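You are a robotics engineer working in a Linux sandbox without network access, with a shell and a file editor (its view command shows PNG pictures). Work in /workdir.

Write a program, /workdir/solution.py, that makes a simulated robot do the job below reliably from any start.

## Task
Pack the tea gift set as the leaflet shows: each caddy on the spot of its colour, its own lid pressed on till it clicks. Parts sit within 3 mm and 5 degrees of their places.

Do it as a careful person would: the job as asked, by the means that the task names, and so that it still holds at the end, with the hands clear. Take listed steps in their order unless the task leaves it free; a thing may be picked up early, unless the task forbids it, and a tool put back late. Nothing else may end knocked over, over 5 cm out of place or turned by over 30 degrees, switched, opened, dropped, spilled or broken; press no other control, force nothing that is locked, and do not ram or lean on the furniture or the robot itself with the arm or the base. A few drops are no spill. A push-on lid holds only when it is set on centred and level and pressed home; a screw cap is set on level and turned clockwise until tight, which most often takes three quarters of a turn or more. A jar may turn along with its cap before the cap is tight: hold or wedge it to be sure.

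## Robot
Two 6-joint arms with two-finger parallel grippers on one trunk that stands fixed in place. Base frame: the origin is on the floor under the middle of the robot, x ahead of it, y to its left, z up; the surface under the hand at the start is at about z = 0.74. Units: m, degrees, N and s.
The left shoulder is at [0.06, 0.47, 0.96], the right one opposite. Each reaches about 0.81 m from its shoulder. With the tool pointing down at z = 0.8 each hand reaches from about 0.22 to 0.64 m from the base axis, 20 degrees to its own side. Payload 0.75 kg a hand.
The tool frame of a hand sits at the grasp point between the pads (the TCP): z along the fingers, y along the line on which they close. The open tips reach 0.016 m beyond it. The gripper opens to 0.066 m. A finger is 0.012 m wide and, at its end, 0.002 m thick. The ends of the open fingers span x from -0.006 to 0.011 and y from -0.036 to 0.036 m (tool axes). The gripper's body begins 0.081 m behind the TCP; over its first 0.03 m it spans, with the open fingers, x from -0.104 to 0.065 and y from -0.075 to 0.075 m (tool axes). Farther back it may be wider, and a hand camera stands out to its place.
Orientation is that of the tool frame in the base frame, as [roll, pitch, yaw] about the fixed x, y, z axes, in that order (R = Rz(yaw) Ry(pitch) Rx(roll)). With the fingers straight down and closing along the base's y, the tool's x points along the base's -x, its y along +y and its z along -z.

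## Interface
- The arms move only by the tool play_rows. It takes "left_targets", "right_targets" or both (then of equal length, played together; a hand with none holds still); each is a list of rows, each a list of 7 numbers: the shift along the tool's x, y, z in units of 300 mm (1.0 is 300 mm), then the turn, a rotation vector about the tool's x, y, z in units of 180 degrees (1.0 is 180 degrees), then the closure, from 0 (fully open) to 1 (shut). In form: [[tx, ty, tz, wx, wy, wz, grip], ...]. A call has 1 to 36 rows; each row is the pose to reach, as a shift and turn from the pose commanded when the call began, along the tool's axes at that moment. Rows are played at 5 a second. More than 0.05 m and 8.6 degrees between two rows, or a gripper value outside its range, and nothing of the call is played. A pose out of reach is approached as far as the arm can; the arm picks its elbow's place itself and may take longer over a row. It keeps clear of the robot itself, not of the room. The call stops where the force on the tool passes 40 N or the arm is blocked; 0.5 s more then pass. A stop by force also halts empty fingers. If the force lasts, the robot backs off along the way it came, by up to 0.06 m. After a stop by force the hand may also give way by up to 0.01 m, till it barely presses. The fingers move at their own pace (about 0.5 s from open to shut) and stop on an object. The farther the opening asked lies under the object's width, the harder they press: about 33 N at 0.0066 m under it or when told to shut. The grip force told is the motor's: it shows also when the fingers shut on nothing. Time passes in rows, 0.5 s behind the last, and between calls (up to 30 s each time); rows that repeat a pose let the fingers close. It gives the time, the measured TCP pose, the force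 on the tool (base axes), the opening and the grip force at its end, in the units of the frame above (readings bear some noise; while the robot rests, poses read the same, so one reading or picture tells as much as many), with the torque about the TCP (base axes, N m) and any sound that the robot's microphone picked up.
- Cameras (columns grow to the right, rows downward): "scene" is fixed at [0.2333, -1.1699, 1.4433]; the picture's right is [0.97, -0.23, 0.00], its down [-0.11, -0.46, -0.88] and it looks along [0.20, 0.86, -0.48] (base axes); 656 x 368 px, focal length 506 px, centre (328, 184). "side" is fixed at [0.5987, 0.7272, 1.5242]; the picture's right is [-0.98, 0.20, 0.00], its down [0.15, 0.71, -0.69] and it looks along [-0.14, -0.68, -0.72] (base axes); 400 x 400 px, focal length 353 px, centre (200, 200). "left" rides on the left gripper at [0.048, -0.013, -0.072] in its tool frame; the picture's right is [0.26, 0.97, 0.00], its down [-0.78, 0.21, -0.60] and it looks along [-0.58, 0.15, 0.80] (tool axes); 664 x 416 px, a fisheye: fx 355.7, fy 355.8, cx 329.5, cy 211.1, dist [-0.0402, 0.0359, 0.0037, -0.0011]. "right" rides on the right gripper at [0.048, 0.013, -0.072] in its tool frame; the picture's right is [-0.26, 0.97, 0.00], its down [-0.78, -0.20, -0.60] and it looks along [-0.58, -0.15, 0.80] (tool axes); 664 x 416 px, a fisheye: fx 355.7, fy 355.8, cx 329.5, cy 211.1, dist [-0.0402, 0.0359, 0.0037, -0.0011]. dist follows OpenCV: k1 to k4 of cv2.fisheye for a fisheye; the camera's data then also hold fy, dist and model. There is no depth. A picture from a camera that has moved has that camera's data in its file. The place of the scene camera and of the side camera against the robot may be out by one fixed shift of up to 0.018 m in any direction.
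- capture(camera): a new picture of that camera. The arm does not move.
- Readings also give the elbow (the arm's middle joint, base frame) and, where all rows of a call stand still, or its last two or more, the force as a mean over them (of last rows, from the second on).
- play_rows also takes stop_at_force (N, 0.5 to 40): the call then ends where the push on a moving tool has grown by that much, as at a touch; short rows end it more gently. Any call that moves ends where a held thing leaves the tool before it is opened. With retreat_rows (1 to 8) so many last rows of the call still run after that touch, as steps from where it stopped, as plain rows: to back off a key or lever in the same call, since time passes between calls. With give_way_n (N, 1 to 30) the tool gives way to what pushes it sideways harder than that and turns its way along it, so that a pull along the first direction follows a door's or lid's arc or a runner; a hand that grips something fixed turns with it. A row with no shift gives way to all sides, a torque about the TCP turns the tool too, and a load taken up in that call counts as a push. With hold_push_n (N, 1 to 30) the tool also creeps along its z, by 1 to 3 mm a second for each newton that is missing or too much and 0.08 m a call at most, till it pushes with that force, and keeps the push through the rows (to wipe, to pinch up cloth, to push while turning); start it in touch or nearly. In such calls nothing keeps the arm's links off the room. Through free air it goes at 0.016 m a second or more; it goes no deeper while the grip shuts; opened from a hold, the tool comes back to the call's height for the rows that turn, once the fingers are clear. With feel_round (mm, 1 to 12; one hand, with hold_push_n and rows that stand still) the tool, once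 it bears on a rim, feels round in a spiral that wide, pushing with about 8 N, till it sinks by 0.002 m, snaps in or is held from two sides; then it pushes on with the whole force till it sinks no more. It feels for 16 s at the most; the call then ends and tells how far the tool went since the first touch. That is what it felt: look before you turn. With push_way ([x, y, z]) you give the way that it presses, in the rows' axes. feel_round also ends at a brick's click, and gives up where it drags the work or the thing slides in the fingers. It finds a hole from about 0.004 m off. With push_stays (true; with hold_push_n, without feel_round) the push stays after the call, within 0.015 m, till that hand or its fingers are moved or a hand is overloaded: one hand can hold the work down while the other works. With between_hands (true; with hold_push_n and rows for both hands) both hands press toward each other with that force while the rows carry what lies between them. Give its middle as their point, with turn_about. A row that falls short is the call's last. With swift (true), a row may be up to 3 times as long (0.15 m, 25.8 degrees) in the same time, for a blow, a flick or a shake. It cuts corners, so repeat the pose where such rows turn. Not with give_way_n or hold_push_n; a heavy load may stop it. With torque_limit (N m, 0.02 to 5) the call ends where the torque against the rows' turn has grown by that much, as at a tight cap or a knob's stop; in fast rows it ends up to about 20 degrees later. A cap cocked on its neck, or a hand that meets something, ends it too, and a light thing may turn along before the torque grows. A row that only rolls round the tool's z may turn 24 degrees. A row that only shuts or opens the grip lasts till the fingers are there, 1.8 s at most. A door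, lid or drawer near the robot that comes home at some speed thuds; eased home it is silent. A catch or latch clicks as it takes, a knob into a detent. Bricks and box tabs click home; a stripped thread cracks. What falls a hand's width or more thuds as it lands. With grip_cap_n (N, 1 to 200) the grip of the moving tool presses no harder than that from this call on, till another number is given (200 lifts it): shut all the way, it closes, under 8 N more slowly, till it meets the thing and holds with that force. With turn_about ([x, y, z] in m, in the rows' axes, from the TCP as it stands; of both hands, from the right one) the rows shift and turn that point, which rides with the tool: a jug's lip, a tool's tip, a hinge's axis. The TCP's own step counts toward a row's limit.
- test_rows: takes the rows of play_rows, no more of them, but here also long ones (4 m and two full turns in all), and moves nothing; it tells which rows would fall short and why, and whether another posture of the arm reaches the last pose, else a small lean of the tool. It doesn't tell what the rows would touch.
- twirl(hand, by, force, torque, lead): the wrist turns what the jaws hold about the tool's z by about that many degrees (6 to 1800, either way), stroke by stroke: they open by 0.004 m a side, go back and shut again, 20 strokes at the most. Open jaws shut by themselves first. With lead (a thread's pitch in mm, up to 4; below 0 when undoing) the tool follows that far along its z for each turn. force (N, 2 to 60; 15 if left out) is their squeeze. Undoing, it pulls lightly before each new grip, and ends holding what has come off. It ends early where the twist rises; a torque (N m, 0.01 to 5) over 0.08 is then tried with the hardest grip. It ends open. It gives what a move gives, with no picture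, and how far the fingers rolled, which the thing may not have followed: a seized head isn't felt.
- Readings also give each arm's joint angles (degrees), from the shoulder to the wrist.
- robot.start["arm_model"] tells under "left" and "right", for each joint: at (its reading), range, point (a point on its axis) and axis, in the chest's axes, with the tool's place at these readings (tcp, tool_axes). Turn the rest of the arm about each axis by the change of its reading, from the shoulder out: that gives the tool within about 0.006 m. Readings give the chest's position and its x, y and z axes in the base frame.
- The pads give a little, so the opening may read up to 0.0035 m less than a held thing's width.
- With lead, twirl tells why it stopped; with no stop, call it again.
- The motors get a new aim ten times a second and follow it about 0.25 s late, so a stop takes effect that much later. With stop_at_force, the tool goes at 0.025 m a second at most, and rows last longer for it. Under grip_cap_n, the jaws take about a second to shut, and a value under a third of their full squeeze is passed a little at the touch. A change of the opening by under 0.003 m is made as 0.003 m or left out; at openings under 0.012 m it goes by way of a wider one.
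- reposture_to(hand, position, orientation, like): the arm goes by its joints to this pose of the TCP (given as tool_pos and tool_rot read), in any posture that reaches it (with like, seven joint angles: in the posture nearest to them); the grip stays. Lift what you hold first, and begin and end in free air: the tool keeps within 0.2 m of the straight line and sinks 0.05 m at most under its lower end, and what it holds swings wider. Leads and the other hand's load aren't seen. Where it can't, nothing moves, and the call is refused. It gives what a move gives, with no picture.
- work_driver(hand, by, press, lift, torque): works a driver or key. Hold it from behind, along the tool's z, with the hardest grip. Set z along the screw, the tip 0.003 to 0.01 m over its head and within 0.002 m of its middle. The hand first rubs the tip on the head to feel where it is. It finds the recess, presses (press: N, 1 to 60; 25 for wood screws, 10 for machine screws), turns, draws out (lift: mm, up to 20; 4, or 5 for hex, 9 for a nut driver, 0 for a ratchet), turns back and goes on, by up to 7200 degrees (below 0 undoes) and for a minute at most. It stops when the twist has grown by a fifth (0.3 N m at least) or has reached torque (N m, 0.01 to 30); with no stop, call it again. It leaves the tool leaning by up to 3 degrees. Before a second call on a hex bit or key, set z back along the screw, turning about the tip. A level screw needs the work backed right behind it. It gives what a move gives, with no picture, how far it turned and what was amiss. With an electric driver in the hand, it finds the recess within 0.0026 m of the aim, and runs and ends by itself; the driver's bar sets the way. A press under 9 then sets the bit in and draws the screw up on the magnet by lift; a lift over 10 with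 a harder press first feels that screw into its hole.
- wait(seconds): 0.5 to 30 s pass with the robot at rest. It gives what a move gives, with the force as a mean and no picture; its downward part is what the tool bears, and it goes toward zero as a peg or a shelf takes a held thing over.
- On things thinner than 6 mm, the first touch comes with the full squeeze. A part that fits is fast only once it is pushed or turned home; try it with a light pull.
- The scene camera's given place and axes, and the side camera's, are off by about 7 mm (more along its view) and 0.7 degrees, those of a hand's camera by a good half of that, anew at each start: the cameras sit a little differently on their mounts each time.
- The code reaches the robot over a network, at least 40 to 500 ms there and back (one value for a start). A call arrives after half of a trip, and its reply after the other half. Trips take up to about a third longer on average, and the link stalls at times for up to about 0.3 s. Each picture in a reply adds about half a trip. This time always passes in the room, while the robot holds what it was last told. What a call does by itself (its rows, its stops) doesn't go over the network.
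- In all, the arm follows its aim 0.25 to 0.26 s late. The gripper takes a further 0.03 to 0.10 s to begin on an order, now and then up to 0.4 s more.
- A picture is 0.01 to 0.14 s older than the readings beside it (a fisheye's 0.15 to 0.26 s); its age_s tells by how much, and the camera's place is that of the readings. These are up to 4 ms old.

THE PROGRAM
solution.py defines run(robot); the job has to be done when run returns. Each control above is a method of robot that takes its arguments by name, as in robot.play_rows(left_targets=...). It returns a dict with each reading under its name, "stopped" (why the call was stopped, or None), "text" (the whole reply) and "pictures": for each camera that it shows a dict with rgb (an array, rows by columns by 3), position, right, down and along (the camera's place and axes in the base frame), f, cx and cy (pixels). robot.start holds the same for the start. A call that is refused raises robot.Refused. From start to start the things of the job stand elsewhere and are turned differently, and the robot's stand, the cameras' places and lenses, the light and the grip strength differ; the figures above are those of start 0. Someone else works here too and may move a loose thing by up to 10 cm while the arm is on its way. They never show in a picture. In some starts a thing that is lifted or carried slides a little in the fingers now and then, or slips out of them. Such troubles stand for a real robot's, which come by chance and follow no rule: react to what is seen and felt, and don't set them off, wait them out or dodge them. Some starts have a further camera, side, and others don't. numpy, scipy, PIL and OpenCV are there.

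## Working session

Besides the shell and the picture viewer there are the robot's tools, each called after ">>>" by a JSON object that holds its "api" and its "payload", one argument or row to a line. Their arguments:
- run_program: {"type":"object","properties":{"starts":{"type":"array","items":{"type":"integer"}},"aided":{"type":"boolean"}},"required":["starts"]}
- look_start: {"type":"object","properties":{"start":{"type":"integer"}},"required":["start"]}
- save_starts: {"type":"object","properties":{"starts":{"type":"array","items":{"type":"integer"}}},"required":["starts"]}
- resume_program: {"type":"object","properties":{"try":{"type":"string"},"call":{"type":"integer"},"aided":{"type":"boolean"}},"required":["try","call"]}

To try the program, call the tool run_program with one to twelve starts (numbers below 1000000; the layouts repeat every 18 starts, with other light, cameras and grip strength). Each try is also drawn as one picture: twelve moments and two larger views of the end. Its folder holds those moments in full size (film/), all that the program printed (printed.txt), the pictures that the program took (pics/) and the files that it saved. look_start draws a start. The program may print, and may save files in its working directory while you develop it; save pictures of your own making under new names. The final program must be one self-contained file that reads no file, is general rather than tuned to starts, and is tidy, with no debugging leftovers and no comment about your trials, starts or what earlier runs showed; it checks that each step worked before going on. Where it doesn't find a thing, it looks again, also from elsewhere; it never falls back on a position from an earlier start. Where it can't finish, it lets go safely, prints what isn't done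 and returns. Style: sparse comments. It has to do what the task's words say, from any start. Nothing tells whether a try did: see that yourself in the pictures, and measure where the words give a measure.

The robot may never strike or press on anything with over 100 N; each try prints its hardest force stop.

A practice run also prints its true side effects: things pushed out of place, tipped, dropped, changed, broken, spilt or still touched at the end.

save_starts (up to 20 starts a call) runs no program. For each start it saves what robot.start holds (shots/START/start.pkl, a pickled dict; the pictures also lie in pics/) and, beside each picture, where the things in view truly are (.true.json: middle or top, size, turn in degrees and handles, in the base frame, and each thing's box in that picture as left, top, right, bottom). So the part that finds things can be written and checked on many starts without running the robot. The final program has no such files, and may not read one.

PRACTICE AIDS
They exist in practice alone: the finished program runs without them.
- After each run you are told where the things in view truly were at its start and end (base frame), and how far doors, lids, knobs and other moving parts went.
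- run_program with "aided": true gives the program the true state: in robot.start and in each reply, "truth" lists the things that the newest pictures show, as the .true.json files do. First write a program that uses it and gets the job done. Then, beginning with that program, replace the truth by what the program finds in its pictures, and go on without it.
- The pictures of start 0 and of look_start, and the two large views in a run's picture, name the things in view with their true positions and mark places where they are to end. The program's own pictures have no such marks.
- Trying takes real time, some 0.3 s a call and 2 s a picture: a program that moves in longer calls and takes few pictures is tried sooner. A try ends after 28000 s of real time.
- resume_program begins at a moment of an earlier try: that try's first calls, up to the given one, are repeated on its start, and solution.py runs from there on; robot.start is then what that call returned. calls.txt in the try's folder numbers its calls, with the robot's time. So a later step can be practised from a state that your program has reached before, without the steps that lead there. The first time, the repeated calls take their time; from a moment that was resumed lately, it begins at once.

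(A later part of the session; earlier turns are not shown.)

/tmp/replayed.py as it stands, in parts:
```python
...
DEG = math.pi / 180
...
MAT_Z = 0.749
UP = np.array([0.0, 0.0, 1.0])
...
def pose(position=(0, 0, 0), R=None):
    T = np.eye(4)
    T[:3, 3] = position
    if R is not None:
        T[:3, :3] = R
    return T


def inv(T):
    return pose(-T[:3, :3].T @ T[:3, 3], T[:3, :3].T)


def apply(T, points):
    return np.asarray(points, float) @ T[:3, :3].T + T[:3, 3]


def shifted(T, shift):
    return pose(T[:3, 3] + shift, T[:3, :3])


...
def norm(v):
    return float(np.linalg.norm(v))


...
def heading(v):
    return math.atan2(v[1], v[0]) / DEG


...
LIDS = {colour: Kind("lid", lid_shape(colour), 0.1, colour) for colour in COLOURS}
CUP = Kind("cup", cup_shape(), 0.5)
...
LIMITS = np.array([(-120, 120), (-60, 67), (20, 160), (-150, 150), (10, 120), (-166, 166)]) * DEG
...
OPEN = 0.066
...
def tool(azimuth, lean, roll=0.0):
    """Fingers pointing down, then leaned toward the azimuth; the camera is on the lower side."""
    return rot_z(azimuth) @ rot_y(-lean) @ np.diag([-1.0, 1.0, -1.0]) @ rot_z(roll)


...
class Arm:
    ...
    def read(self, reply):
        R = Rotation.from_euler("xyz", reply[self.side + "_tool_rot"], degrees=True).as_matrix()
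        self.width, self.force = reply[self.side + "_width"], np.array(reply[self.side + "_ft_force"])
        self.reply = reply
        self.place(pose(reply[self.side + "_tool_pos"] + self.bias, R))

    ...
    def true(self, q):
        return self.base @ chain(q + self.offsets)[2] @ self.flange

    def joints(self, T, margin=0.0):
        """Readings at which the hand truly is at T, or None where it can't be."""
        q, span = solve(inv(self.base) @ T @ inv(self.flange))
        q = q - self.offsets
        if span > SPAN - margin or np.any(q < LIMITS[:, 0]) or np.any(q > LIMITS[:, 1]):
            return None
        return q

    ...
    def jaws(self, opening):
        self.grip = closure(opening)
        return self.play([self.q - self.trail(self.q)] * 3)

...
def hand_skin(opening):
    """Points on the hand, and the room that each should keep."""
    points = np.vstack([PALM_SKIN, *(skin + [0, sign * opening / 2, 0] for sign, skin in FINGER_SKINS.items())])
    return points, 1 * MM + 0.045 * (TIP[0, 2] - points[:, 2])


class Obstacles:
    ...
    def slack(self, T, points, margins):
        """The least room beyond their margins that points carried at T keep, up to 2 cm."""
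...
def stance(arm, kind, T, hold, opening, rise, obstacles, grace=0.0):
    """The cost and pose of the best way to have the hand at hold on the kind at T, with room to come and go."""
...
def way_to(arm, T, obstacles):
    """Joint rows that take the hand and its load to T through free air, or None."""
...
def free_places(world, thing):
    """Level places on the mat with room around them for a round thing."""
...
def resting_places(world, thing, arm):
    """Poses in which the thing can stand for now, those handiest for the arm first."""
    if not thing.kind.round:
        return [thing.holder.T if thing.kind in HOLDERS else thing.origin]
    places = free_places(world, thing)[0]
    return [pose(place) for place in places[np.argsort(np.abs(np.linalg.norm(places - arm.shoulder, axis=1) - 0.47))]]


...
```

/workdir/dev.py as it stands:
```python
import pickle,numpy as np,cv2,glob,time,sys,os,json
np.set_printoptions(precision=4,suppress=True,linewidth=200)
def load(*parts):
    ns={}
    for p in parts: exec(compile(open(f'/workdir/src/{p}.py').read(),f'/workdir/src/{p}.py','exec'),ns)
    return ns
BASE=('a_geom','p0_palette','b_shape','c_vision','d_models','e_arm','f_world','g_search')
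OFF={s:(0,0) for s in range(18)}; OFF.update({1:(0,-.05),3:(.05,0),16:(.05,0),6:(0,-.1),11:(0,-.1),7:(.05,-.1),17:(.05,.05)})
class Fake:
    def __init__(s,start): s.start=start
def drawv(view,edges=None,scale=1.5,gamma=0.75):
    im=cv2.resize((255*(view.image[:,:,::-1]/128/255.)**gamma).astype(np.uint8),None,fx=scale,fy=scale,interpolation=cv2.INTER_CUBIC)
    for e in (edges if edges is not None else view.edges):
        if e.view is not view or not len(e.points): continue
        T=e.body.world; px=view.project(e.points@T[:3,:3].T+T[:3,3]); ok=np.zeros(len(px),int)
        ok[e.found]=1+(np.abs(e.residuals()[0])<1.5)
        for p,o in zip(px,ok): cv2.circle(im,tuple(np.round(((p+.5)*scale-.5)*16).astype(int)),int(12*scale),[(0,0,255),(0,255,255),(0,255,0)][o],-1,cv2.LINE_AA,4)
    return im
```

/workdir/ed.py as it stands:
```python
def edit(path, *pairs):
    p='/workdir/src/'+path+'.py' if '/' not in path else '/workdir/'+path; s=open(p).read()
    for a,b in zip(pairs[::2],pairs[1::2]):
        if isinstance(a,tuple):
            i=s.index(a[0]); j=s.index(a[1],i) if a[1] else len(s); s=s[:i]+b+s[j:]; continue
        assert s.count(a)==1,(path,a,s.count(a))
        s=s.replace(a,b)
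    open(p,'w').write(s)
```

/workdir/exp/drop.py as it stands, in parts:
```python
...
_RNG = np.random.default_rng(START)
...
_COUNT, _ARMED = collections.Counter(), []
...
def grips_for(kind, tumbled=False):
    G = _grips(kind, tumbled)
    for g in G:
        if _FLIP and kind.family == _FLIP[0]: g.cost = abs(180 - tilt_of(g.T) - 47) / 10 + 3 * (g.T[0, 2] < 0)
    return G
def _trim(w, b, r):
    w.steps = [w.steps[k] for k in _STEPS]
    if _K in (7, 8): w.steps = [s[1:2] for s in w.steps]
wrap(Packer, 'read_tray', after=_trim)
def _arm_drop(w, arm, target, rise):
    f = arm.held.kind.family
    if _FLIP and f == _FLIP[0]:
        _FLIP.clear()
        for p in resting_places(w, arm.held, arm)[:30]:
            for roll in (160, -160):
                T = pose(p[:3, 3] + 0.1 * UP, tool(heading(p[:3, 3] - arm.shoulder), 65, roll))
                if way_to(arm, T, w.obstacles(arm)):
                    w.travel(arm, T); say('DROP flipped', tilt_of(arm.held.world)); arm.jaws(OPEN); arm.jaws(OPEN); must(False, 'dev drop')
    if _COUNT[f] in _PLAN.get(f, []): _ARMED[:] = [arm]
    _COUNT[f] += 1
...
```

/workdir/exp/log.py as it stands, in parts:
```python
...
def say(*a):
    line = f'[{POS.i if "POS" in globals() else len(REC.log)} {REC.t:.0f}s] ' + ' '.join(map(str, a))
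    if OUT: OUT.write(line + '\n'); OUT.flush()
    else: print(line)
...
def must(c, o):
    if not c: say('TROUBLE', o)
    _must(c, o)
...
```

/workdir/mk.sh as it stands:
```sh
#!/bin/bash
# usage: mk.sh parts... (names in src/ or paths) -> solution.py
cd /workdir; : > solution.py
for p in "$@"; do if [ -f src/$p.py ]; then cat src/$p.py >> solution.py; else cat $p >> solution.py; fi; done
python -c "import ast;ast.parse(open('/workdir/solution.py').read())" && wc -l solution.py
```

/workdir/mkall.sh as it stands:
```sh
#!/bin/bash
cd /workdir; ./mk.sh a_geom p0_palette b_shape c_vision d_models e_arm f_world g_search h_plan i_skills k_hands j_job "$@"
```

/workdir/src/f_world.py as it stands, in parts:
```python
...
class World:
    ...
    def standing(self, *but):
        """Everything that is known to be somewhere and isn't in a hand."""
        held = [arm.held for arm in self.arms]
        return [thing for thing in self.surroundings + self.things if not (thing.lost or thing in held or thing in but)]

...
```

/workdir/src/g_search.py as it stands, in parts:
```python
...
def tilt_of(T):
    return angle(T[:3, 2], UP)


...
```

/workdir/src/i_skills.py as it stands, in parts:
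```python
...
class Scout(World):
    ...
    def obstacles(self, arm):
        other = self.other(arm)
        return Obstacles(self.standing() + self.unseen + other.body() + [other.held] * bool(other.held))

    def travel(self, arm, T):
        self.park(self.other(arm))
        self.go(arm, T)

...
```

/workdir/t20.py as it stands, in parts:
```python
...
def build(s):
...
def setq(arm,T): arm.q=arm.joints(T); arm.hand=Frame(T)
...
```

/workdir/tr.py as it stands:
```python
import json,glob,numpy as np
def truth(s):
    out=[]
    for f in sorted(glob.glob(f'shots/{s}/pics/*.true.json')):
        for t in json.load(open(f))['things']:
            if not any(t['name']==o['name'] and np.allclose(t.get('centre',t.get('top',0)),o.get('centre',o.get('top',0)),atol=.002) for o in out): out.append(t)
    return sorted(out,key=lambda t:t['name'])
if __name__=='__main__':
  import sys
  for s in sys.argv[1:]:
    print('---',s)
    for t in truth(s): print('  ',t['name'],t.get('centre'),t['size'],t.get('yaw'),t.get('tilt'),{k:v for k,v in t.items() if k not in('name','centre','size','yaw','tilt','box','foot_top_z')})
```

View /workdir/v/r.png

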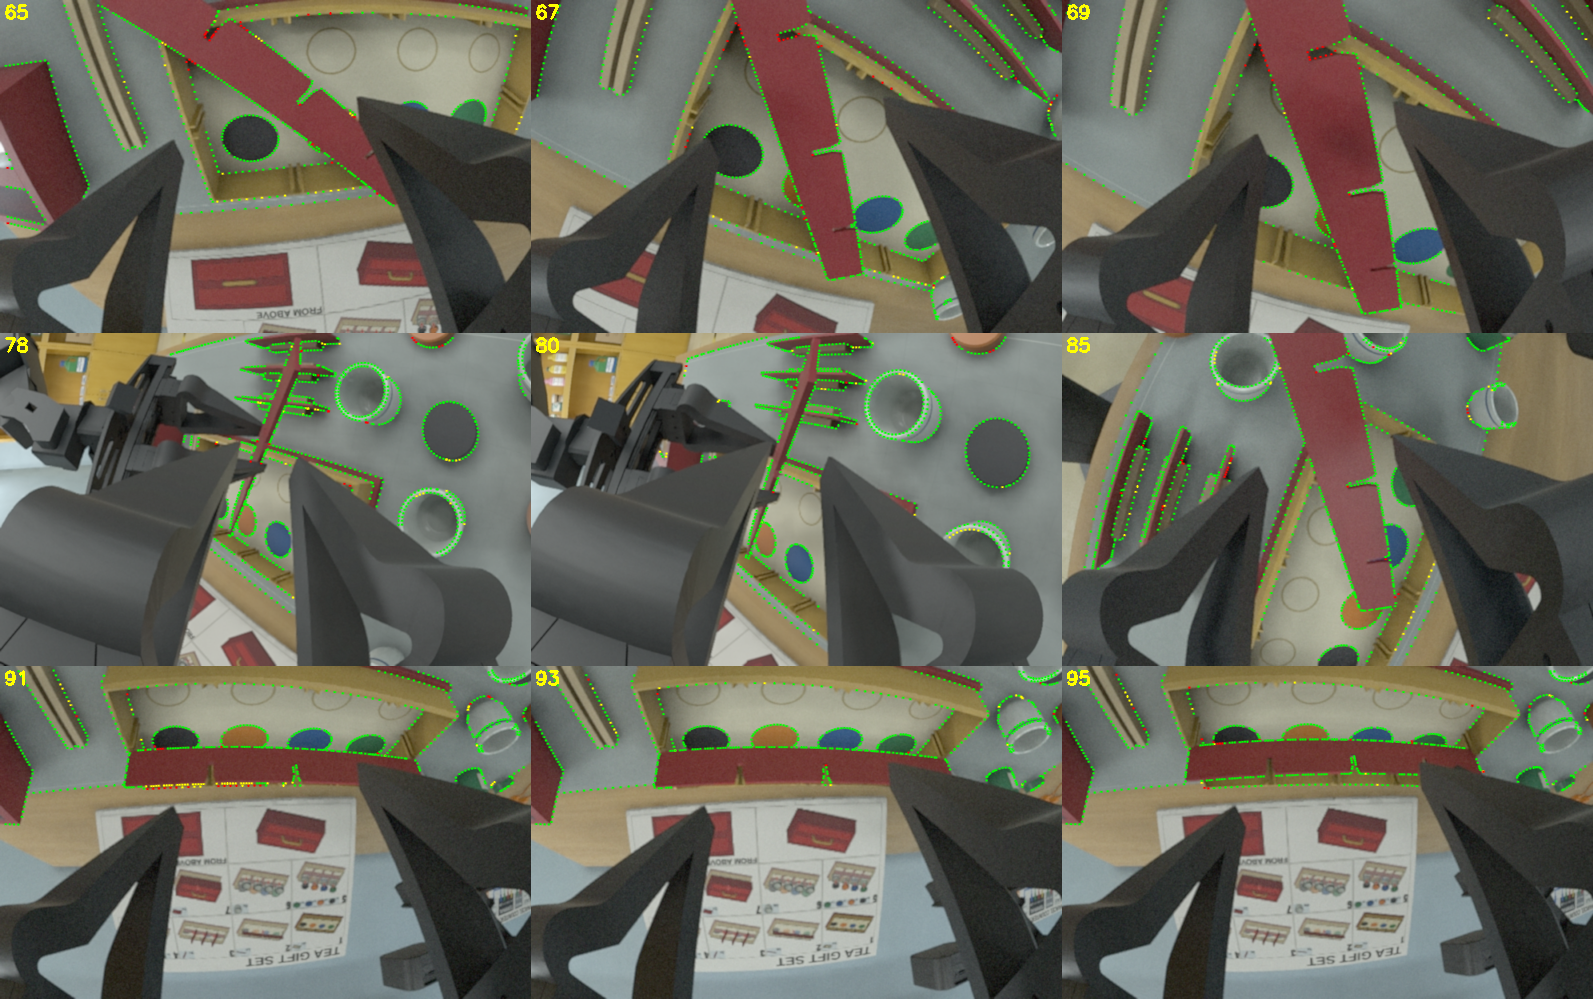

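```bash
cd /workdir && export OMP_NUM_THREADS=1; grep PICK runs/025_start1026/dev.txt runs/025_start1044/dev.txt | cut -c1-150; cat > t57.py <<'EOF'
from t20 import *
w=build(0); arm=w.arms[0]; th=[t for t in w.things if t.kind is LIDS['blue']][0]
for lean0 in (28,41,47,53):
  g=[g for g in grips_for(th.kind) if abs(180-tilt_of(g.T)-lean0)<1 and g.T[0,2]>0][0]
  for z in (.1,.13):
    for lean in (65,80,95):
      for roll in (160,130):
        n=0
        for p in resting_places(w,th,arm)[:30]:
            T=pose(p[:3,3]+z*UP,tool(heading(p[:3,3]-arm.shoulder),lean,roll)); n+=arm.joints(T) is not None
        print(lean0,z,lean,roll,n,round(tilt_of(T@inv(g.T))),round((apply(T,hand_skin(OPEN)[0])[:,2].min()-MAT_Z)*1e3),end=' | ')
    print()
EOF
python t57.py
```

```text
runs/025_start1026/dev.txt:[46 104s] PICK blue caddy left lean 28 x -2 cost 0.6  open 64 tilt 0 final at [526. 283. 778.] q [-30.  31. 102.  37.  31. 
runs/025_start1026/dev.txt:[66 168s] PICK blue lid left lean 47 x -6 cost 0.8  open 64 tilt 0 final at [325. 344. 756.] q [ -51.   34.  119.   39.   6
runs/025_start1044/dev.txt:[46 105s] PICK cup left lean 47 x -6 cost 0.3  open 65 tilt 0 final at [527. 199. 772.] q [ -46.   59.   56.   43.   83. -1
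runs/025_start1044/dev.txt:[55 161s] PICK cup left lean 47 x -6 cost 0.5  open 65 tilt 0 final at [483. 164. 772.] q [ -52.   58.   58.   41.   86. -1
28 0.1 65 160 0 92 48 | 28 0.1 65 130 0 84 63 | 28 0.1 80 160 0 106 13 | 28 0.1 80 130 0 98 33 | 28 0.1 95 160 0 121 -20 | 28 0.1 95 130 0 112 0 | 
28 0.13 65 160 0 92 78 | 28 0.13 65 130 0 84 93 | 28 0.13 80 160 0 106 43 | 28 0.13 80 130 0 98 63 | 28 0.13 95 160 0 121 10 | 28 0.13 95 130 0 112 30 | 
41 0.1 65 160 0 104 48 | 41 0.1 65 130 0 94 63 | 41 0.1 80 160 0 118 13 | 41 0.1 80 130 0 107 33 | 41 0.1 95 160 0 133 -20 | 41 0.1 95 130 0 119 0 | 
41 0.13 65 160 0 104 78 | 41 0.13 65 130 0 94 93 | 41 0.13 80 160 0 118 43 | 41 0.13 80 130 0 107 63 | 41 0.13 95 160 0 133 10 | 41 0.13 95 130 0 119 30 | 
47 0.1 65 160 0 110 48 | 47 0.1 65 130 0 98 63 | 47 0.1 80 160 0 124 13 | 47 0.1 80 130 0 110 33 | 47 0.1 95 160 0 138 -20 | 47 0.1 95 130 0 122 0 | 
47 0.13 65 160 0 110 78 | 47 0.13 65 130 0 98 93 | 47 0.13 80 160 0 124 43 | 47 0.13 80 130 0 110 63 | 47 0.13 95 160 0 138 10 | 47 0.13 95 130 0 122 30 | 
53 0.1 65 160 0 115 48 | 53 0.1 65 130 0 102 63 | 53 0.1 80 160 0 129 13 | 53 0.1 80 130 0 114 33 | 53 0.1 95 160 0 143 -20 | 53 0.1 95 130 0 124 0 | 
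53 0.13 65 160 0 115 78 | 53 0.13 65 130 0 102 93 | 53 0.13 80 160 0 129 43 | 53 0.13 80 130 0 114 63 | 53 0.13 95 160 0 143 10 | 53 0.13 95 130 0 124 30 | 
```

```bash
cd /workdir && export OMP_NUM_THREADS=1; python - <<'EOF'
from ed import edit
edit('./exp/drop.py', ("        for p in resting_places", "    if _COUNT[f] in _PLAN"), '''        T = _flip_pose(w, arm)
        if T is not None:
            w.travel(arm, T); say('DROP flipped', tilt_of(arm.held.world)); arm.jaws(OPEN); arm.jaws(OPEN); must(False, 'dev drop')
''', "def _trim(", '''def _flip_pose(w, arm):
    P, room = free_places(w, arm.held); P = P[room > .05]; O = []; ob = Obstacles(w.standing()); skin = hand_skin(OPEN)
    for _ in range(6000):
        p = P[_RNG.integers(len(P))]
        T = pose(p + _RNG.uniform(.04, .1) * UP, tool(*_RNG.uniform((-180, 50, -180), (180, 100, 180))))
        if tilt_of(T @ arm.held.T) > 125 and arm.joints(T, .005) is not None and ob.slack(T, *skin) > .01: O.append((T[2, 3] - tilt_of(T @ arm.held.T) / 1000, T))
    return next((T for _, T in sorted(O, key=lambda o: o[0]) if way_to(arm, T, w.obstacles(arm))), None)
def _trim(''')
EOF
cat > t57.py <<'EOF'
from t20 import *
src=open('exp/drop.py').read(); _RNG=np.random.default_rng(0); exec(src[src.index('def _flip_pose'):src.index('def _trim')])
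for kind in (LIDS['blue'],CUP):
    w=build(0); arm=w.arms[0]; th=[t for t in w.things if t.kind is kind][0]; w.obstacles=lambda a:Obstacles(w.standing())
    g=[g for g in grips_for(th.kind) if abs(180-tilt_of(g.T)-47)<1 and g.T[0,2]>0][0]
    H=stance(arm,kind,th.T,g.T,OPEN,.03,Obstacles(w.standing(th)))[1]; setq(arm,shifted(H,.03*UP)); th.T=inv(g.T); th.parent=arm.hand; arm.held=th; arm.width=.047
    T=_flip_pose(w,arm); print(T is not None and (T[:3,3],tilt_of(T@th.T),arm.joints(T)/DEG))
EOF
python t57.py; ./mkall.sh exp/log.py exp/drop.py
```

```text
False
False
2505 solution.py
```

```bash
cd /workdir && export OMP_NUM_THREADS=1; python - <<'EOF'
from ed import edit
edit('./exp/drop.py', ("def _flip_pose", "def _trim("), '''def _flip_pose(w, arm):
    P, room = free_places(w, arm.held); P = P[room > .04]; O = []; ob = Obstacles(w.standing()); skin = hand_skin(OPEN)
    for _ in range(40000):
        T = arm.true(_RNG.uniform(LIMITS[:, 0] + .05, LIMITS[:, 1] - .05) * [.5, 1, 1, 1, 1, 1])
        if T[2, 3] < MAT_Z + .16 and tilt_of(T @ arm.held.T) > 112 and np.linalg.norm(P[:, :2] - T[:2, 3], axis=1).min() < .025 and ob.slack(T, *skin) > .01: O.append((T[2, 3] - tilt_of(T @ arm.held.T) / 1000, T))
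    say('flip poses', len(O))
    return next((T for _, T in sorted(O, key=lambda o: o[0]) if way_to(arm, T, w.obstacles(arm))), None)
''')
EOF
sed -i 's/^src=open/say=print; src=open/' t57.py; python t57.py
```

```text
flip poses 9
(array([0.352 , 0.3806, 0.8436]), 124.15919070487055, array([ 13.5654,  40.3623, 111.5414, -51.3977,  95.5076, -11.5202]))
flip poses 2
(array([0.461 , 0.356 , 0.8452]), 127.1312252651457, array([  11.0883,   36.485 ,  125.9816, -102.4604,   75.7702,  -17.6072]))
```

```bash
cd /workdir && export OMP_NUM_THREADS=1; sed -i 's/range(40000)/range(120000)/; s/\[s\[1:2\] for s in w.steps\]/[[s[START % 4]] for s in w.steps]/' exp/drop.py; ./mkall.sh exp/log.py exp/drop.py
```

```text
2505 solution.py
```

>>> {"api": "run_program", "payload": {
  "starts": [1026,1028,1031,1044,1046,954,961,972,995],
  "aided": true
}}

```text
start 1026: the program ran to its end; ended at 407 s after 148 calls; force stops 0; side effects: none; picture: runs/026_start1026/film.png
truly, at the start (base frame, m): long divider middle [0.485, -0.22, 0.765], turned 0.0 degrees; short divider middle [0.33, -0.02, 0.765], turned -90.0 degrees; short divider middle [0.37, -0.02, 0.765], turned -90.0 degrees; short divider middle [0.41, -0.02, 0.765], turned -90.0 degrees; green tea caddy middle [0.518, 0.427, 0.778], turned -141.0 degrees; tea cup middle [0.639, 0.237, 0.773], turned 40.0 degrees; blue tea caddy middle [0.525, 0.28, 0.778], turned -90.0 degrees; tea cup middle [0.525, 0.195, 0.773], turned -90.0 degrees; orange tea caddy middle [0.619, 0.444, 0.775], turned 30.0 degrees; tea cup middle [0.431, 0.208, 0.773], turned 61.0 degrees; black tea caddy middle [0.423, 0.378, 0.778], turned -74.0 degrees; tea cup middle [0.31, 0.414, 0.773], turned 24.0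 degrees; case cover middle [0.487, -0.41, 0.803], turned -1.0 degrees; green caddy lid middle [0.597, 0.329, 0.756], turned 73.0 degrees; blue caddy lid middle [0.325, 0.342, 0.756], turned -86.0 degrees; orange caddy lid middle [0.355, 0.186, 0.756], turned -81.0 degrees
truly, at the end (base frame, m): long divider middle [0.485, -0.22, 0.765], turned 0.0 degrees; short divider middle [0.33, -0.02, 0.765], turned -90.0 degrees; short divider middle [0.37, -0.02, 0.765], turned -90.0 degrees; short divider middle [0.41, -0.02, 0.765], turned -90.0 degrees; green tea caddy middle [0.518, 0.427, 0.778], turned -141.0 degrees; tea cup middle [0.639, 0.237, 0.773], turned 40.0 degrees; blue tea caddy middle [0.525, 0.28, 0.778], turned -90.0 degrees; tea cup middle [0.525, 0.195, 0.773], turned -90.0 degrees; orange tea caddy middle [0.573, -0.052, 0.786], turned -103.0 degrees; tea cup middle [0.431, 0.208, 0.773], turned 61.0 degrees; black tea caddy middle [0.423, 0.378, 0.778], turned -74.0 degrees; tea cup middle [0.31, 0.414, 0.773], turned 24.0 degrees; case cover middle [0.487, -0.41, 0.803], turned -1.0 degrees; green caddy lid middle [0.597, 0.329, 0.756], turned 73.0 degrees; blue caddy lid middle [0.325, 0.342, 0.756], turned -86.0 degrees; orange caddy lid middle [0.573, -0.052, 0.812], turned -40.0 degrees

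start 1028: the program ran to its end; ended at 426 s after 190 calls; force stops 0; side effects: none; picture: runs/026_start1028/film.png
truly, at the start (base frame, m): long divider middle [0.485, -0.22, 0.765], turned 0.0 degrees; short divider middle [0.33, -0.02, 0.765], turned -90.0 degrees; short divider middle [0.37, -0.02, 0.765], turned -90.0 degrees; short divider middle [0.41, -0.02, 0.765], turned -90.0 degrees; green tea caddy middle [0.605, 0.28, 0.778], turned -90.0 degrees; tea cup middle [0.589, 0.176, 0.773], turned -80.0 degrees; blue tea caddy middle [0.525, 0.28, 0.778], turned -90.0 degrees; tea cup middle [0.373, 0.449, 0.764], turned 15.0 degrees; orange tea caddy middle [0.388, 0.29, 0.778], turned 0.0 degrees; tea cup middle [0.362, 0.373, 0.773], turned 165.0 degrees; black tea caddy middle [0.361, 0.122, 0.778], turned 43.0 degrees; tea cup middle [0.349, 0.215, 0.773], turned -141.0 degrees; case cover middle [0.474, -0.38, 0.803], turned -15.0 degrees; green caddy lid middle [0.643, 0.436, 0.754], turned 112.0 degrees; blue caddy lid middle [0.517, 0.396, 0.756], turned 52.0 degrees; orange caddy lid middle [0.445, 0.365, 0.756], turned 90.0 degrees
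truly, at the end (base frame, m): long divider middle [0.485, -0.22, 0.765], turned 0.0 degrees; short divider middle [0.33, -0.02, 0.765], turned -90.0 degrees; short divider middle [0.37, -0.02, 0.765], turned -90.0 degrees; short divider middle [0.41, -0.02, 0.765], turned -90.0 degrees; green tea caddy middle [0.573, 0.08, 0.786], turned -121.0 degrees; tea cup middle [0.589, 0.176, 0.773], turned -80.0 degrees; blue tea caddy middle [0.525, 0.28, 0.778], turned -90.0 degrees; tea cup middle [0.373, 0.45, 0.764], turned 15.0 degrees; orange tea caddy middle [0.388, 0.29, 0.778], turned 0.0 degrees; tea cup middle [0.362, 0.373, 0.773], turned 165.0 degrees; black tea caddy middle [0.361, 0.122, 0.778], turned 43.0 degrees; tea cup middle [0.349, 0.215, 0.773], turned -141.0 degrees; case cover middle [0.474, -0.38, 0.803], turned -15.0 degrees; green caddy lid middle [0.573, 0.08, 0.812], turned -136.0 degrees; blue caddy lid middle [0.517, 0.396, 0.756], turned 52.0 degrees; orange caddy lid middle [0.445, 0.365, 0.756], turned 90.0 degrees

start 1031: the program ran to its end; ended at 432 s after 165 calls; force stops 0; side effects: none; picture: runs/026_start1031/film.png
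truly, at the start (base frame, m): long divider middle [0.485, -0.22, 0.765], turned 0.0 degrees; short divider middle [0.33, -0.02, 0.765], turned -90.0 degrees; short divider middle [0.37, -0.02, 0.765], turned -90.0 degrees; short divider middle [0.41, -0.02, 0.765], turned -90.0 degrees; green tea caddy middle [0.615, 0.31, 0.778], turned -131.0 degrees; tea cup middle [0.638, 0.199, 0.773], turned 134.0 degrees; blue tea caddy middle [0.346, 0.369, 0.778], turned 169.0 degrees; tea cup middle [0.478, 0.186, 0.773], turned -76.0 degrees; orange tea caddy middle [0.445, 0.28, 0.778], turned -90.0 degrees; tea cup middle [0.394, 0.105, 0.773], turned -23.0 degrees; black tea caddy middle [0.414, 0.453, 0.773], turned -55.0 degrees; tea cup middle [0.349, 0.249, 0.773], turned 43.0 degrees; case cover middle [0.509, -0.43, 0.803], turned 77.0 degrees; green caddy lid middle [0.622, 0.435, 0.755], turned -96.0 degrees; blue caddy lid middle [0.509, 0.425, 0.756], turned 95.0 degrees; orange caddy lid middle [0.309, 0.144, 0.756], turned -59.0 degrees
truly, at the end (base frame, m): long divider middle [0.485, -0.22, 0.765], turned 0.0 degrees; short divider middle [0.33, -0.02, 0.765], turned -90.0 degrees; short divider middle [0.37, -0.02, 0.765], turned -90.0 degrees; short divider middle [0.41, -0.02, 0.765], turned -90.0 degrees; green tea caddy middle [0.615, 0.31, 0.778], turned -131.0 degrees; tea cup middle [0.638, 0.199, 0.773], turned 134.0 degrees; blue tea caddy middle [0.346, 0.369, 0.778], turned 169.0 degrees; tea cup middle [0.478, 0.186, 0.773], turned -76.0 degrees; orange tea caddy middle [0.445, 0.28, 0.778], turned -90.0 degrees; tea cup middle [0.394, 0.105, 0.773], turned -23.0 degrees; black tea caddy middle [0.573, -0.119, 0.786], turned -111.0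 degrees; tea cup middle [0.349, 0.249, 0.773], turned 43.0 degrees; case cover middle [0.509, -0.43, 0.803], turned 77.0 degrees; green caddy lid middle [0.622, 0.435, 0.755], turned -96.0 degrees; blue caddy lid middle [0.509, 0.425, 0.756], turned 95.0 degrees; orange caddy lid middle [0.309, 0.144, 0.756], turned -59.0 degrees

start 1044: the program ran to its end; ended at 318 s after 121 calls; force stops 0; side effects: none; picture: runs/026_start1044/film.png
truly, at the start (base frame, m): long divider middle [0.485, -0.22, 0.765], turned 0.0 degrees; short divider middle [0.33, -0.02, 0.765], turned -90.0 degrees; short divider middle [0.37, -0.02, 0.765], turned -90.0 degrees; short divider middle [0.41, -0.02, 0.765], turned -90.0 degrees; green tea caddy middle [0.518, 0.427, 0.778], turned -141.0 degrees; tea cup middle [0.639, 0.237, 0.773], turned 40.0 degrees; blue tea caddy middle [0.525, 0.28, 0.778], turned -90.0 degrees; tea cup middle [0.525, 0.195, 0.773], turned -90.0 degrees; orange tea caddy middle [0.619, 0.444, 0.775], turned 30.0 degrees; tea cup middle [0.431, 0.208, 0.773], turned 61.0 degrees; black tea caddy middle [0.423, 0.378, 0.778], turned -74.0 degrees; tea cup middle [0.31, 0.414, 0.773], turned 24.0 degrees; case cover middle [0.487, -0.41, 0.803], turned -1.0 degrees; green caddy lid middle [0.597, 0.329, 0.756], turned 73.0 degrees; blue caddy lid middle [0.325, 0.342, 0.756], turned -86.0 degrees; orange caddy lid middle [0.355, 0.186, 0.756], turned -81.0 degrees
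truly, at the end (base frame, m): long divider middle [0.485, -0.22, 0.765], turned 0.0 degrees; short divider middle [0.33, -0.02, 0.765], turned -90.0 degrees; short divider middle [0.37, -0.02, 0.765], turned -90.0 degrees; short divider middle [0.41, -0.02, 0.765], turned -90.0 degrees; green tea caddy middle [0.518, 0.427, 0.778], turned -141.0 degrees; tea cup middle [0.639, 0.237, 0.773], turned 40.0 degrees; blue tea caddy middle [0.525, 0.28, 0.778], turned -90.0 degrees; tea cup middle [0.338, 0.261, 0.773], turned -151.0 degrees; orange tea caddy middle [0.619, 0.444, 0.775], turned 30.0 degrees; tea cup middle [0.507, -0.118, 0.781], turned -48.0 degrees; black tea caddy middle [0.423, 0.378, 0.778], turned -74.0 degrees; tea cup middle [0.31, 0.414, 0.773], turned 24.0 degrees; case cover middle [0.487, -0.41, 0.803], turned -1.0 degrees; green caddy lid middle [0.597, 0.329, 0.756], turned 73.0 degrees; blue caddy lid middle [0.325, 0.342, 0.756], turned -86.0 degrees; orange caddy lid middle [0.355, 0.186, 0.756], turned -81.0 degrees

start 1046: the program ran to its end; ended at 314 s after 119 calls; force stops 0; side effects: none; picture: runs/026_start1046/film.png
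truly, at the start (base frame, m): long divider middle [0.485, -0.22, 0.765], turned 0.0 degrees; short divider middle [0.33, -0.02, 0.765], turned -90.0 degrees; short divider middle [0.37, -0.02, 0.765], turned -90.0 degrees; short divider middle [0.41, -0.02, 0.765], turned -90.0 degrees; green tea caddy middle [0.605, 0.28, 0.778], turned -90.0 degrees; tea cup middle [0.589, 0.176, 0.773], turned -80.0 degrees; blue tea caddy middle [0.525, 0.28, 0.778], turned -90.0 degrees; tea cup middle [0.373, 0.45, 0.764], turned 15.0 degrees; orange tea caddy middle [0.388, 0.29, 0.778], turned 0.0 degrees; tea cup middle [0.362, 0.373, 0.773], turned 165.0 degrees; black tea caddy middle [0.361, 0.122, 0.778], turned 43.0 degrees; tea cup middle [0.349, 0.215, 0.773], turned -141.0 degrees; case cover middle [0.474, -0.38, 0.803], turned -15.0 degrees; green caddy lid middle [0.643, 0.436, 0.754], turned 112.0 degrees; blue caddy lid middle [0.517, 0.396, 0.756], turned 52.0 degrees; orange caddy lid middle [0.445, 0.365, 0.756], turned 90.0 degrees
truly, at the end (base frame, m): long divider middle [0.485, -0.219, 0.765], turned 0.0 degrees; short divider middle [0.33, -0.02, 0.765], turned -90.0 degrees; short divider middle [0.37, -0.02, 0.765], turned -90.0 degrees; short divider middle [0.41, -0.02, 0.765], turned -90.0 degrees; green tea caddy middle [0.605, 0.28, 0.778], turned -90.0 degrees; tea cup middle [0.508, 0.013, 0.781], turned 106.0 degrees; blue tea caddy middle [0.525, 0.28, 0.778], turned -90.0 degrees; tea cup middle [0.373, 0.45, 0.764], turned 15.0 degrees; orange tea caddy middle [0.388, 0.29, 0.778], turned 0.0 degrees; tea cup middle [0.362, 0.373, 0.773], turned 165.0 degrees; black tea caddy middle [0.361, 0.122, 0.778], turned 43.0 degrees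; tea cup middle [0.349, 0.215, 0.773], turned -141.0 degrees; case cover middle [0.474, -0.38, 0.803], turned -15.0 degrees; green caddy lid middle [0.643, 0.436, 0.754], turned 112.0 degrees; blue caddy lid middle [0.517, 0.396, 0.756], turned 52.0 degrees; orange caddy lid middle [0.445, 0.365, 0.756], turned 90.0 degrees

start 954: the program ran to its end; ended at 1496 s after 529 calls; force stops 0; side effects: none; picture: runs/026_start954/film.png
truly, at the start (base frame, m): long divider middle [0.485, -0.22, 0.765], turned 0.0 degrees; short divider middle [0.33, -0.02, 0.765], turned -90.0 degrees; short divider middle [0.37, -0.02, 0.765], turned -90.0 degrees; short divider middle [0.41, -0.02, 0.765], turned -90.0 degrees; green tea caddy middle [0.518, 0.427, 0.778], turned -141.0 degrees; tea cup middle [0.639, 0.237, 0.773], turned 40.0 degrees; blue tea caddy middle [0.525, 0.28, 0.778], turned -90.0 degrees; tea cup middle [0.525, 0.195, 0.773], turned -90.0 degrees; orange tea caddy middle [0.619, 0.444, 0.775], turned 30.0 degrees; tea cup middle [0.431, 0.208, 0.773], turned 61.0 degrees; black tea caddy middle [0.423, 0.378, 0.778], turned -74.0 degrees; tea cup middle [0.31, 0.414, 0.773], turned 24.0 degrees; case cover middle [0.487, -0.41, 0.803], turned -1.0 degrees; green caddy lid middle [0.597, 0.329, 0.756], turned 73.0 degrees; blue caddy lid middle [0.325, 0.342, 0.756], turned -86.0 degrees; orange caddy lid middle [0.355, 0.186, 0.756], turned -81.0 degrees
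truly, at the end (base frame, m): long divider middle [0.485, -0.219, 0.765], turned 0.0 degrees; short divider middle [0.33, -0.02, 0.765], turned -90.0 degrees; short divider middle [0.37, -0.02, 0.765], turned -90.0 degrees; short divider middle [0.41, -0.02, 0.765], turned -90.0 degrees; green tea caddy middle [0.518, 0.427, 0.778], turned -141.0 degrees; tea cup middle [0.639, 0.237, 0.773], turned 40.0 degrees; blue tea caddy middle [0.525, 0.28, 0.778], turned -90.0 degrees; tea cup middle [0.51, 0.21, 0.773], turned -105.0 degrees; orange tea caddy middle [0.619, 0.444, 0.775], turned 30.0 degrees; tea cup middle [0.431, 0.208, 0.773], turned 61.0 degrees; black tea caddy middle [0.423, 0.378, 0.778], turned -74.0 degrees; tea cup middle [0.31, 0.414, 0.773], turned 24.0 degrees; case cover middle [0.537, -0.091, 0.843], turned 77.0 degrees; green caddy lid middle [0.597, 0.329, 0.756], turned 73.0 degrees; blue caddy lid middle [0.325, 0.342, 0.756], turned -86.0 degrees; orange caddy lid middle [0.355, 0.186, 0.756], turned -81.0 degrees
Stopped, as the cover is not to be seen. Not packed: cover

start 961: the program ran to its end; ended at 219 s after 94 calls; force stops 0; side effects: none; picture: runs/026_start961/film.png
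truly, at the start (base frame, m): long divider middle [0.535, -0.32, 0.765], turned 0.0 degrees; short divider middle [0.38, -0.12, 0.765], turned -90.0 degrees; short divider middle [0.42, -0.12, 0.765], turned -90.0 degrees; short divider middle [0.46, -0.12, 0.765], turned -90.0 degrees; green tea caddy middle [0.655, 0.18, 0.778], turned -90.0 degrees; tea cup middle [0.667, 0.08, 0.773], turned 178.0 degrees; blue tea caddy middle [0.647, 0.344, 0.775], turned -85.0 degrees; tea cup middle [0.575, 0.095, 0.773], turned -90.0 degrees; orange tea caddy middle [0.469, 0.016, 0.778], turned 156.0 degrees; tea cup middle [0.443, 0.108, 0.773], turned -90.0 degrees; black tea caddy middle [0.357, 0.191, 0.778], turned 90.0 degrees; tea cup middle [0.366, 0.086, 0.773], turned -36.0 degrees; case cover middle [0.587, -0.532, 0.803], turned 113.0 degrees; green caddy lid middle [0.692, 0.262, 0.756], turned -159.0 degrees; blue caddy lid middle [0.546, 0.235, 0.756], turned 57.0 degrees; orange caddy lid middle [0.471, 0.254, 0.756], turned 7.0 degrees
truly, at the end (base frame, m): long divider middle [0.535, -0.32, 0.765], turned 0.0 degrees; short divider middle [0.38, -0.12, 0.765], turned -90.0 degrees; short divider middle [0.42, -0.12, 0.765], turned -90.0 degrees; short divider middle [0.46, -0.12, 0.765], turned -90.0 degrees; green tea caddy middle [0.655, 0.18, 0.778], turned -90.0 degrees; tea cup middle [0.667, 0.08, 0.773], turned 178.0 degrees; blue tea caddy middle [0.647, 0.344, 0.775], turned -85.0 degrees; tea cup middle [0.575, 0.095, 0.773], turned -90.0 degrees; orange tea caddy middle [0.469, 0.016, 0.778], turned 156.0 degrees; tea cup middle [0.443, 0.108, 0.773], turned -90.0 degrees; black tea caddy middle [0.357, 0.191, 0.778], turned 90.0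 degrees; tea cup middle [0.366, 0.086, 0.773], turned -36.0 degrees; case cover middle [0.59, -0.12, 0.811], turned -90.0 degrees; green caddy lid middle [0.692, 0.262, 0.756], turned -159.0 degrees; blue caddy lid middle [0.546, 0.235, 0.756], turned 58.0 degrees; orange caddy lid middle [0.471, 0.254, 0.756], turned 7.0 degrees

start 972: the program ran to its end; ended at 739 s after 243 calls; force stops 0; side effects: none; picture: runs/026_start972/film.png
truly, at the start (base frame, m): long divider middle [0.485, -0.22, 0.765], turned 0.0 degrees; short divider middle [0.33, -0.02, 0.765], turned -90.0 degrees; short divider middle [0.37, -0.02, 0.765], turned -90.0 degrees; short divider middle [0.41, -0.02, 0.765], turned -90.0 degrees; green tea caddy middle [0.518, 0.427, 0.778], turned -141.0 degrees; tea cup middle [0.639, 0.237, 0.773], turned 40.0 degrees; blue tea caddy middle [0.525, 0.28, 0.778], turned -90.0 degrees; tea cup middle [0.525, 0.195, 0.773], turned -90.0 degrees; orange tea caddy middle [0.619, 0.444, 0.775], turned 30.0 degrees; tea cup middle [0.431, 0.208, 0.773], turned 61.0 degrees; black tea caddy middle [0.423, 0.378, 0.778], turned -74.0 degrees; tea cup middle [0.31, 0.414, 0.773], turned 24.0 degrees; case cover middle [0.487, -0.41, 0.803], turned -1.0 degrees; green caddy lid middle [0.597, 0.329, 0.756], turned 73.0 degrees; blue caddy lid middle [0.325, 0.342, 0.756], turned -86.0 degrees; orange caddy lid middle [0.355, 0.186, 0.756], turned -81.0 degrees
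truly, at the end (base frame, m): long divider middle [0.538, -0.021, 0.773], turned 90.0 degrees; short divider middle [0.33, -0.02, 0.765], turned -90.0 degrees; short divider middle [0.539, 0.044, 0.773], turned 0.0 degrees; short divider middle [0.538, -0.022, 0.773], turned -180.0 degrees; green tea caddy middle [0.518, 0.427, 0.778], turned -141.0 degrees; tea cup middle [0.639, 0.237, 0.773], turned 40.0 degrees; blue tea caddy middle [0.525, 0.28, 0.778], turned -90.0 degrees; tea cup middle [0.525, 0.195, 0.773], turned -90.0 degrees; orange tea caddy middle [0.619, 0.444, 0.775], turned 30.0 degrees; tea cup middle [0.431, 0.208, 0.773], turned 61.0 degrees; black tea caddy middle [0.423, 0.378, 0.778], turned -74.0 degrees; tea cup middle [0.31, 0.414, 0.773], turned 24.0 degrees; case cover middle [0.487, -0.41, 0.803], turned -1.0 degrees; green caddy lid middle [0.597, 0.329, 0.756], turned 73.0 degrees; blue caddy lid middle [0.325, 0.342, 0.756], turned -86.0 degrees; orange caddy lid middle [0.355, 0.186, 0.756], turned -81.0 degrees
Stopped, as something has moved. Not packed: short divider, green caddy, blue caddy, orange caddy, black caddy

start 995: the program ran to its end; ended at 702 s after 323 calls; force stops 0; side effects: none; picture: runs/026_start995/film.png
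truly, at the start (base frame, m): long divider middle [0.485, -0.22, 0.765], turned 0.0 degrees; short divider middle [0.33, -0.02, 0.765], turned -90.0 degrees; short divider middle [0.37, -0.02, 0.765], turned -90.0 degrees; short divider middle [0.41, -0.02, 0.765], turned -90.0 degrees; green tea caddy middle [0.615, 0.31, 0.778], turned -131.0 degrees; tea cup middle [0.638, 0.199, 0.773], turned 134.0 degrees; blue tea caddy middle [0.346, 0.369, 0.778], turned 169.0 degrees; tea cup middle [0.478, 0.186, 0.773], turned -76.0 degrees; orange tea caddy middle [0.445, 0.28, 0.778], turned -90.0 degrees; tea cup middle [0.394, 0.105, 0.773], turned -23.0 degrees; black tea caddy middle [0.414, 0.453, 0.773], turned -55.0 degrees; tea cup middle [0.349, 0.249, 0.773], turned 43.0 degrees; case cover middle [0.509, -0.43, 0.803], turned 77.0 degrees; green caddy lid middle [0.622, 0.435, 0.755], turned -96.0 degrees; blue caddy lid middle [0.509, 0.425, 0.756], turned 95.0 degrees; orange caddy lid middle [0.309, 0.144, 0.756], turned -59.0 degrees
truly, at the end (base frame, m): long divider middle [0.539, -0.02, 0.773], turned 90.0 degrees; short divider middle [0.539, -0.086, 0.773], turned 180.0 degrees; short divider middle [0.539, 0.046, 0.773], turned 0.0 degrees; short divider middle [0.539, -0.02, 0.773], turned 180.0 degrees; green tea caddy middle [0.615, 0.31, 0.778], turned -131.0 degrees; tea cup middle [0.507, 0.079, 0.781], turned 114.0 degrees; blue tea caddy middle [0.346, 0.369, 0.778], turned 169.0 degrees; tea cup middle [0.507, -0.053, 0.781], turned 14.0 degrees; orange tea caddy middle [0.445, 0.28, 0.778], turned -90.0 degrees; tea cup middle [0.506, 0.013, 0.781], turned 1.0 degrees; black tea caddy middle [0.414, 0.453, 0.773], turned -55.0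 degrees; tea cup middle [0.506, -0.119, 0.781], turned -1.0 degrees; case cover middle [0.509, -0.43, 0.803], turned 77.0 degrees; green caddy lid middle [0.622, 0.435, 0.755], turned -96.0 degrees; blue caddy lid middle [0.509, 0.425, 0.756], turned 95.0 degrees; orange caddy lid middle [0.309, 0.144, 0.756], turned -59.0 degrees
```

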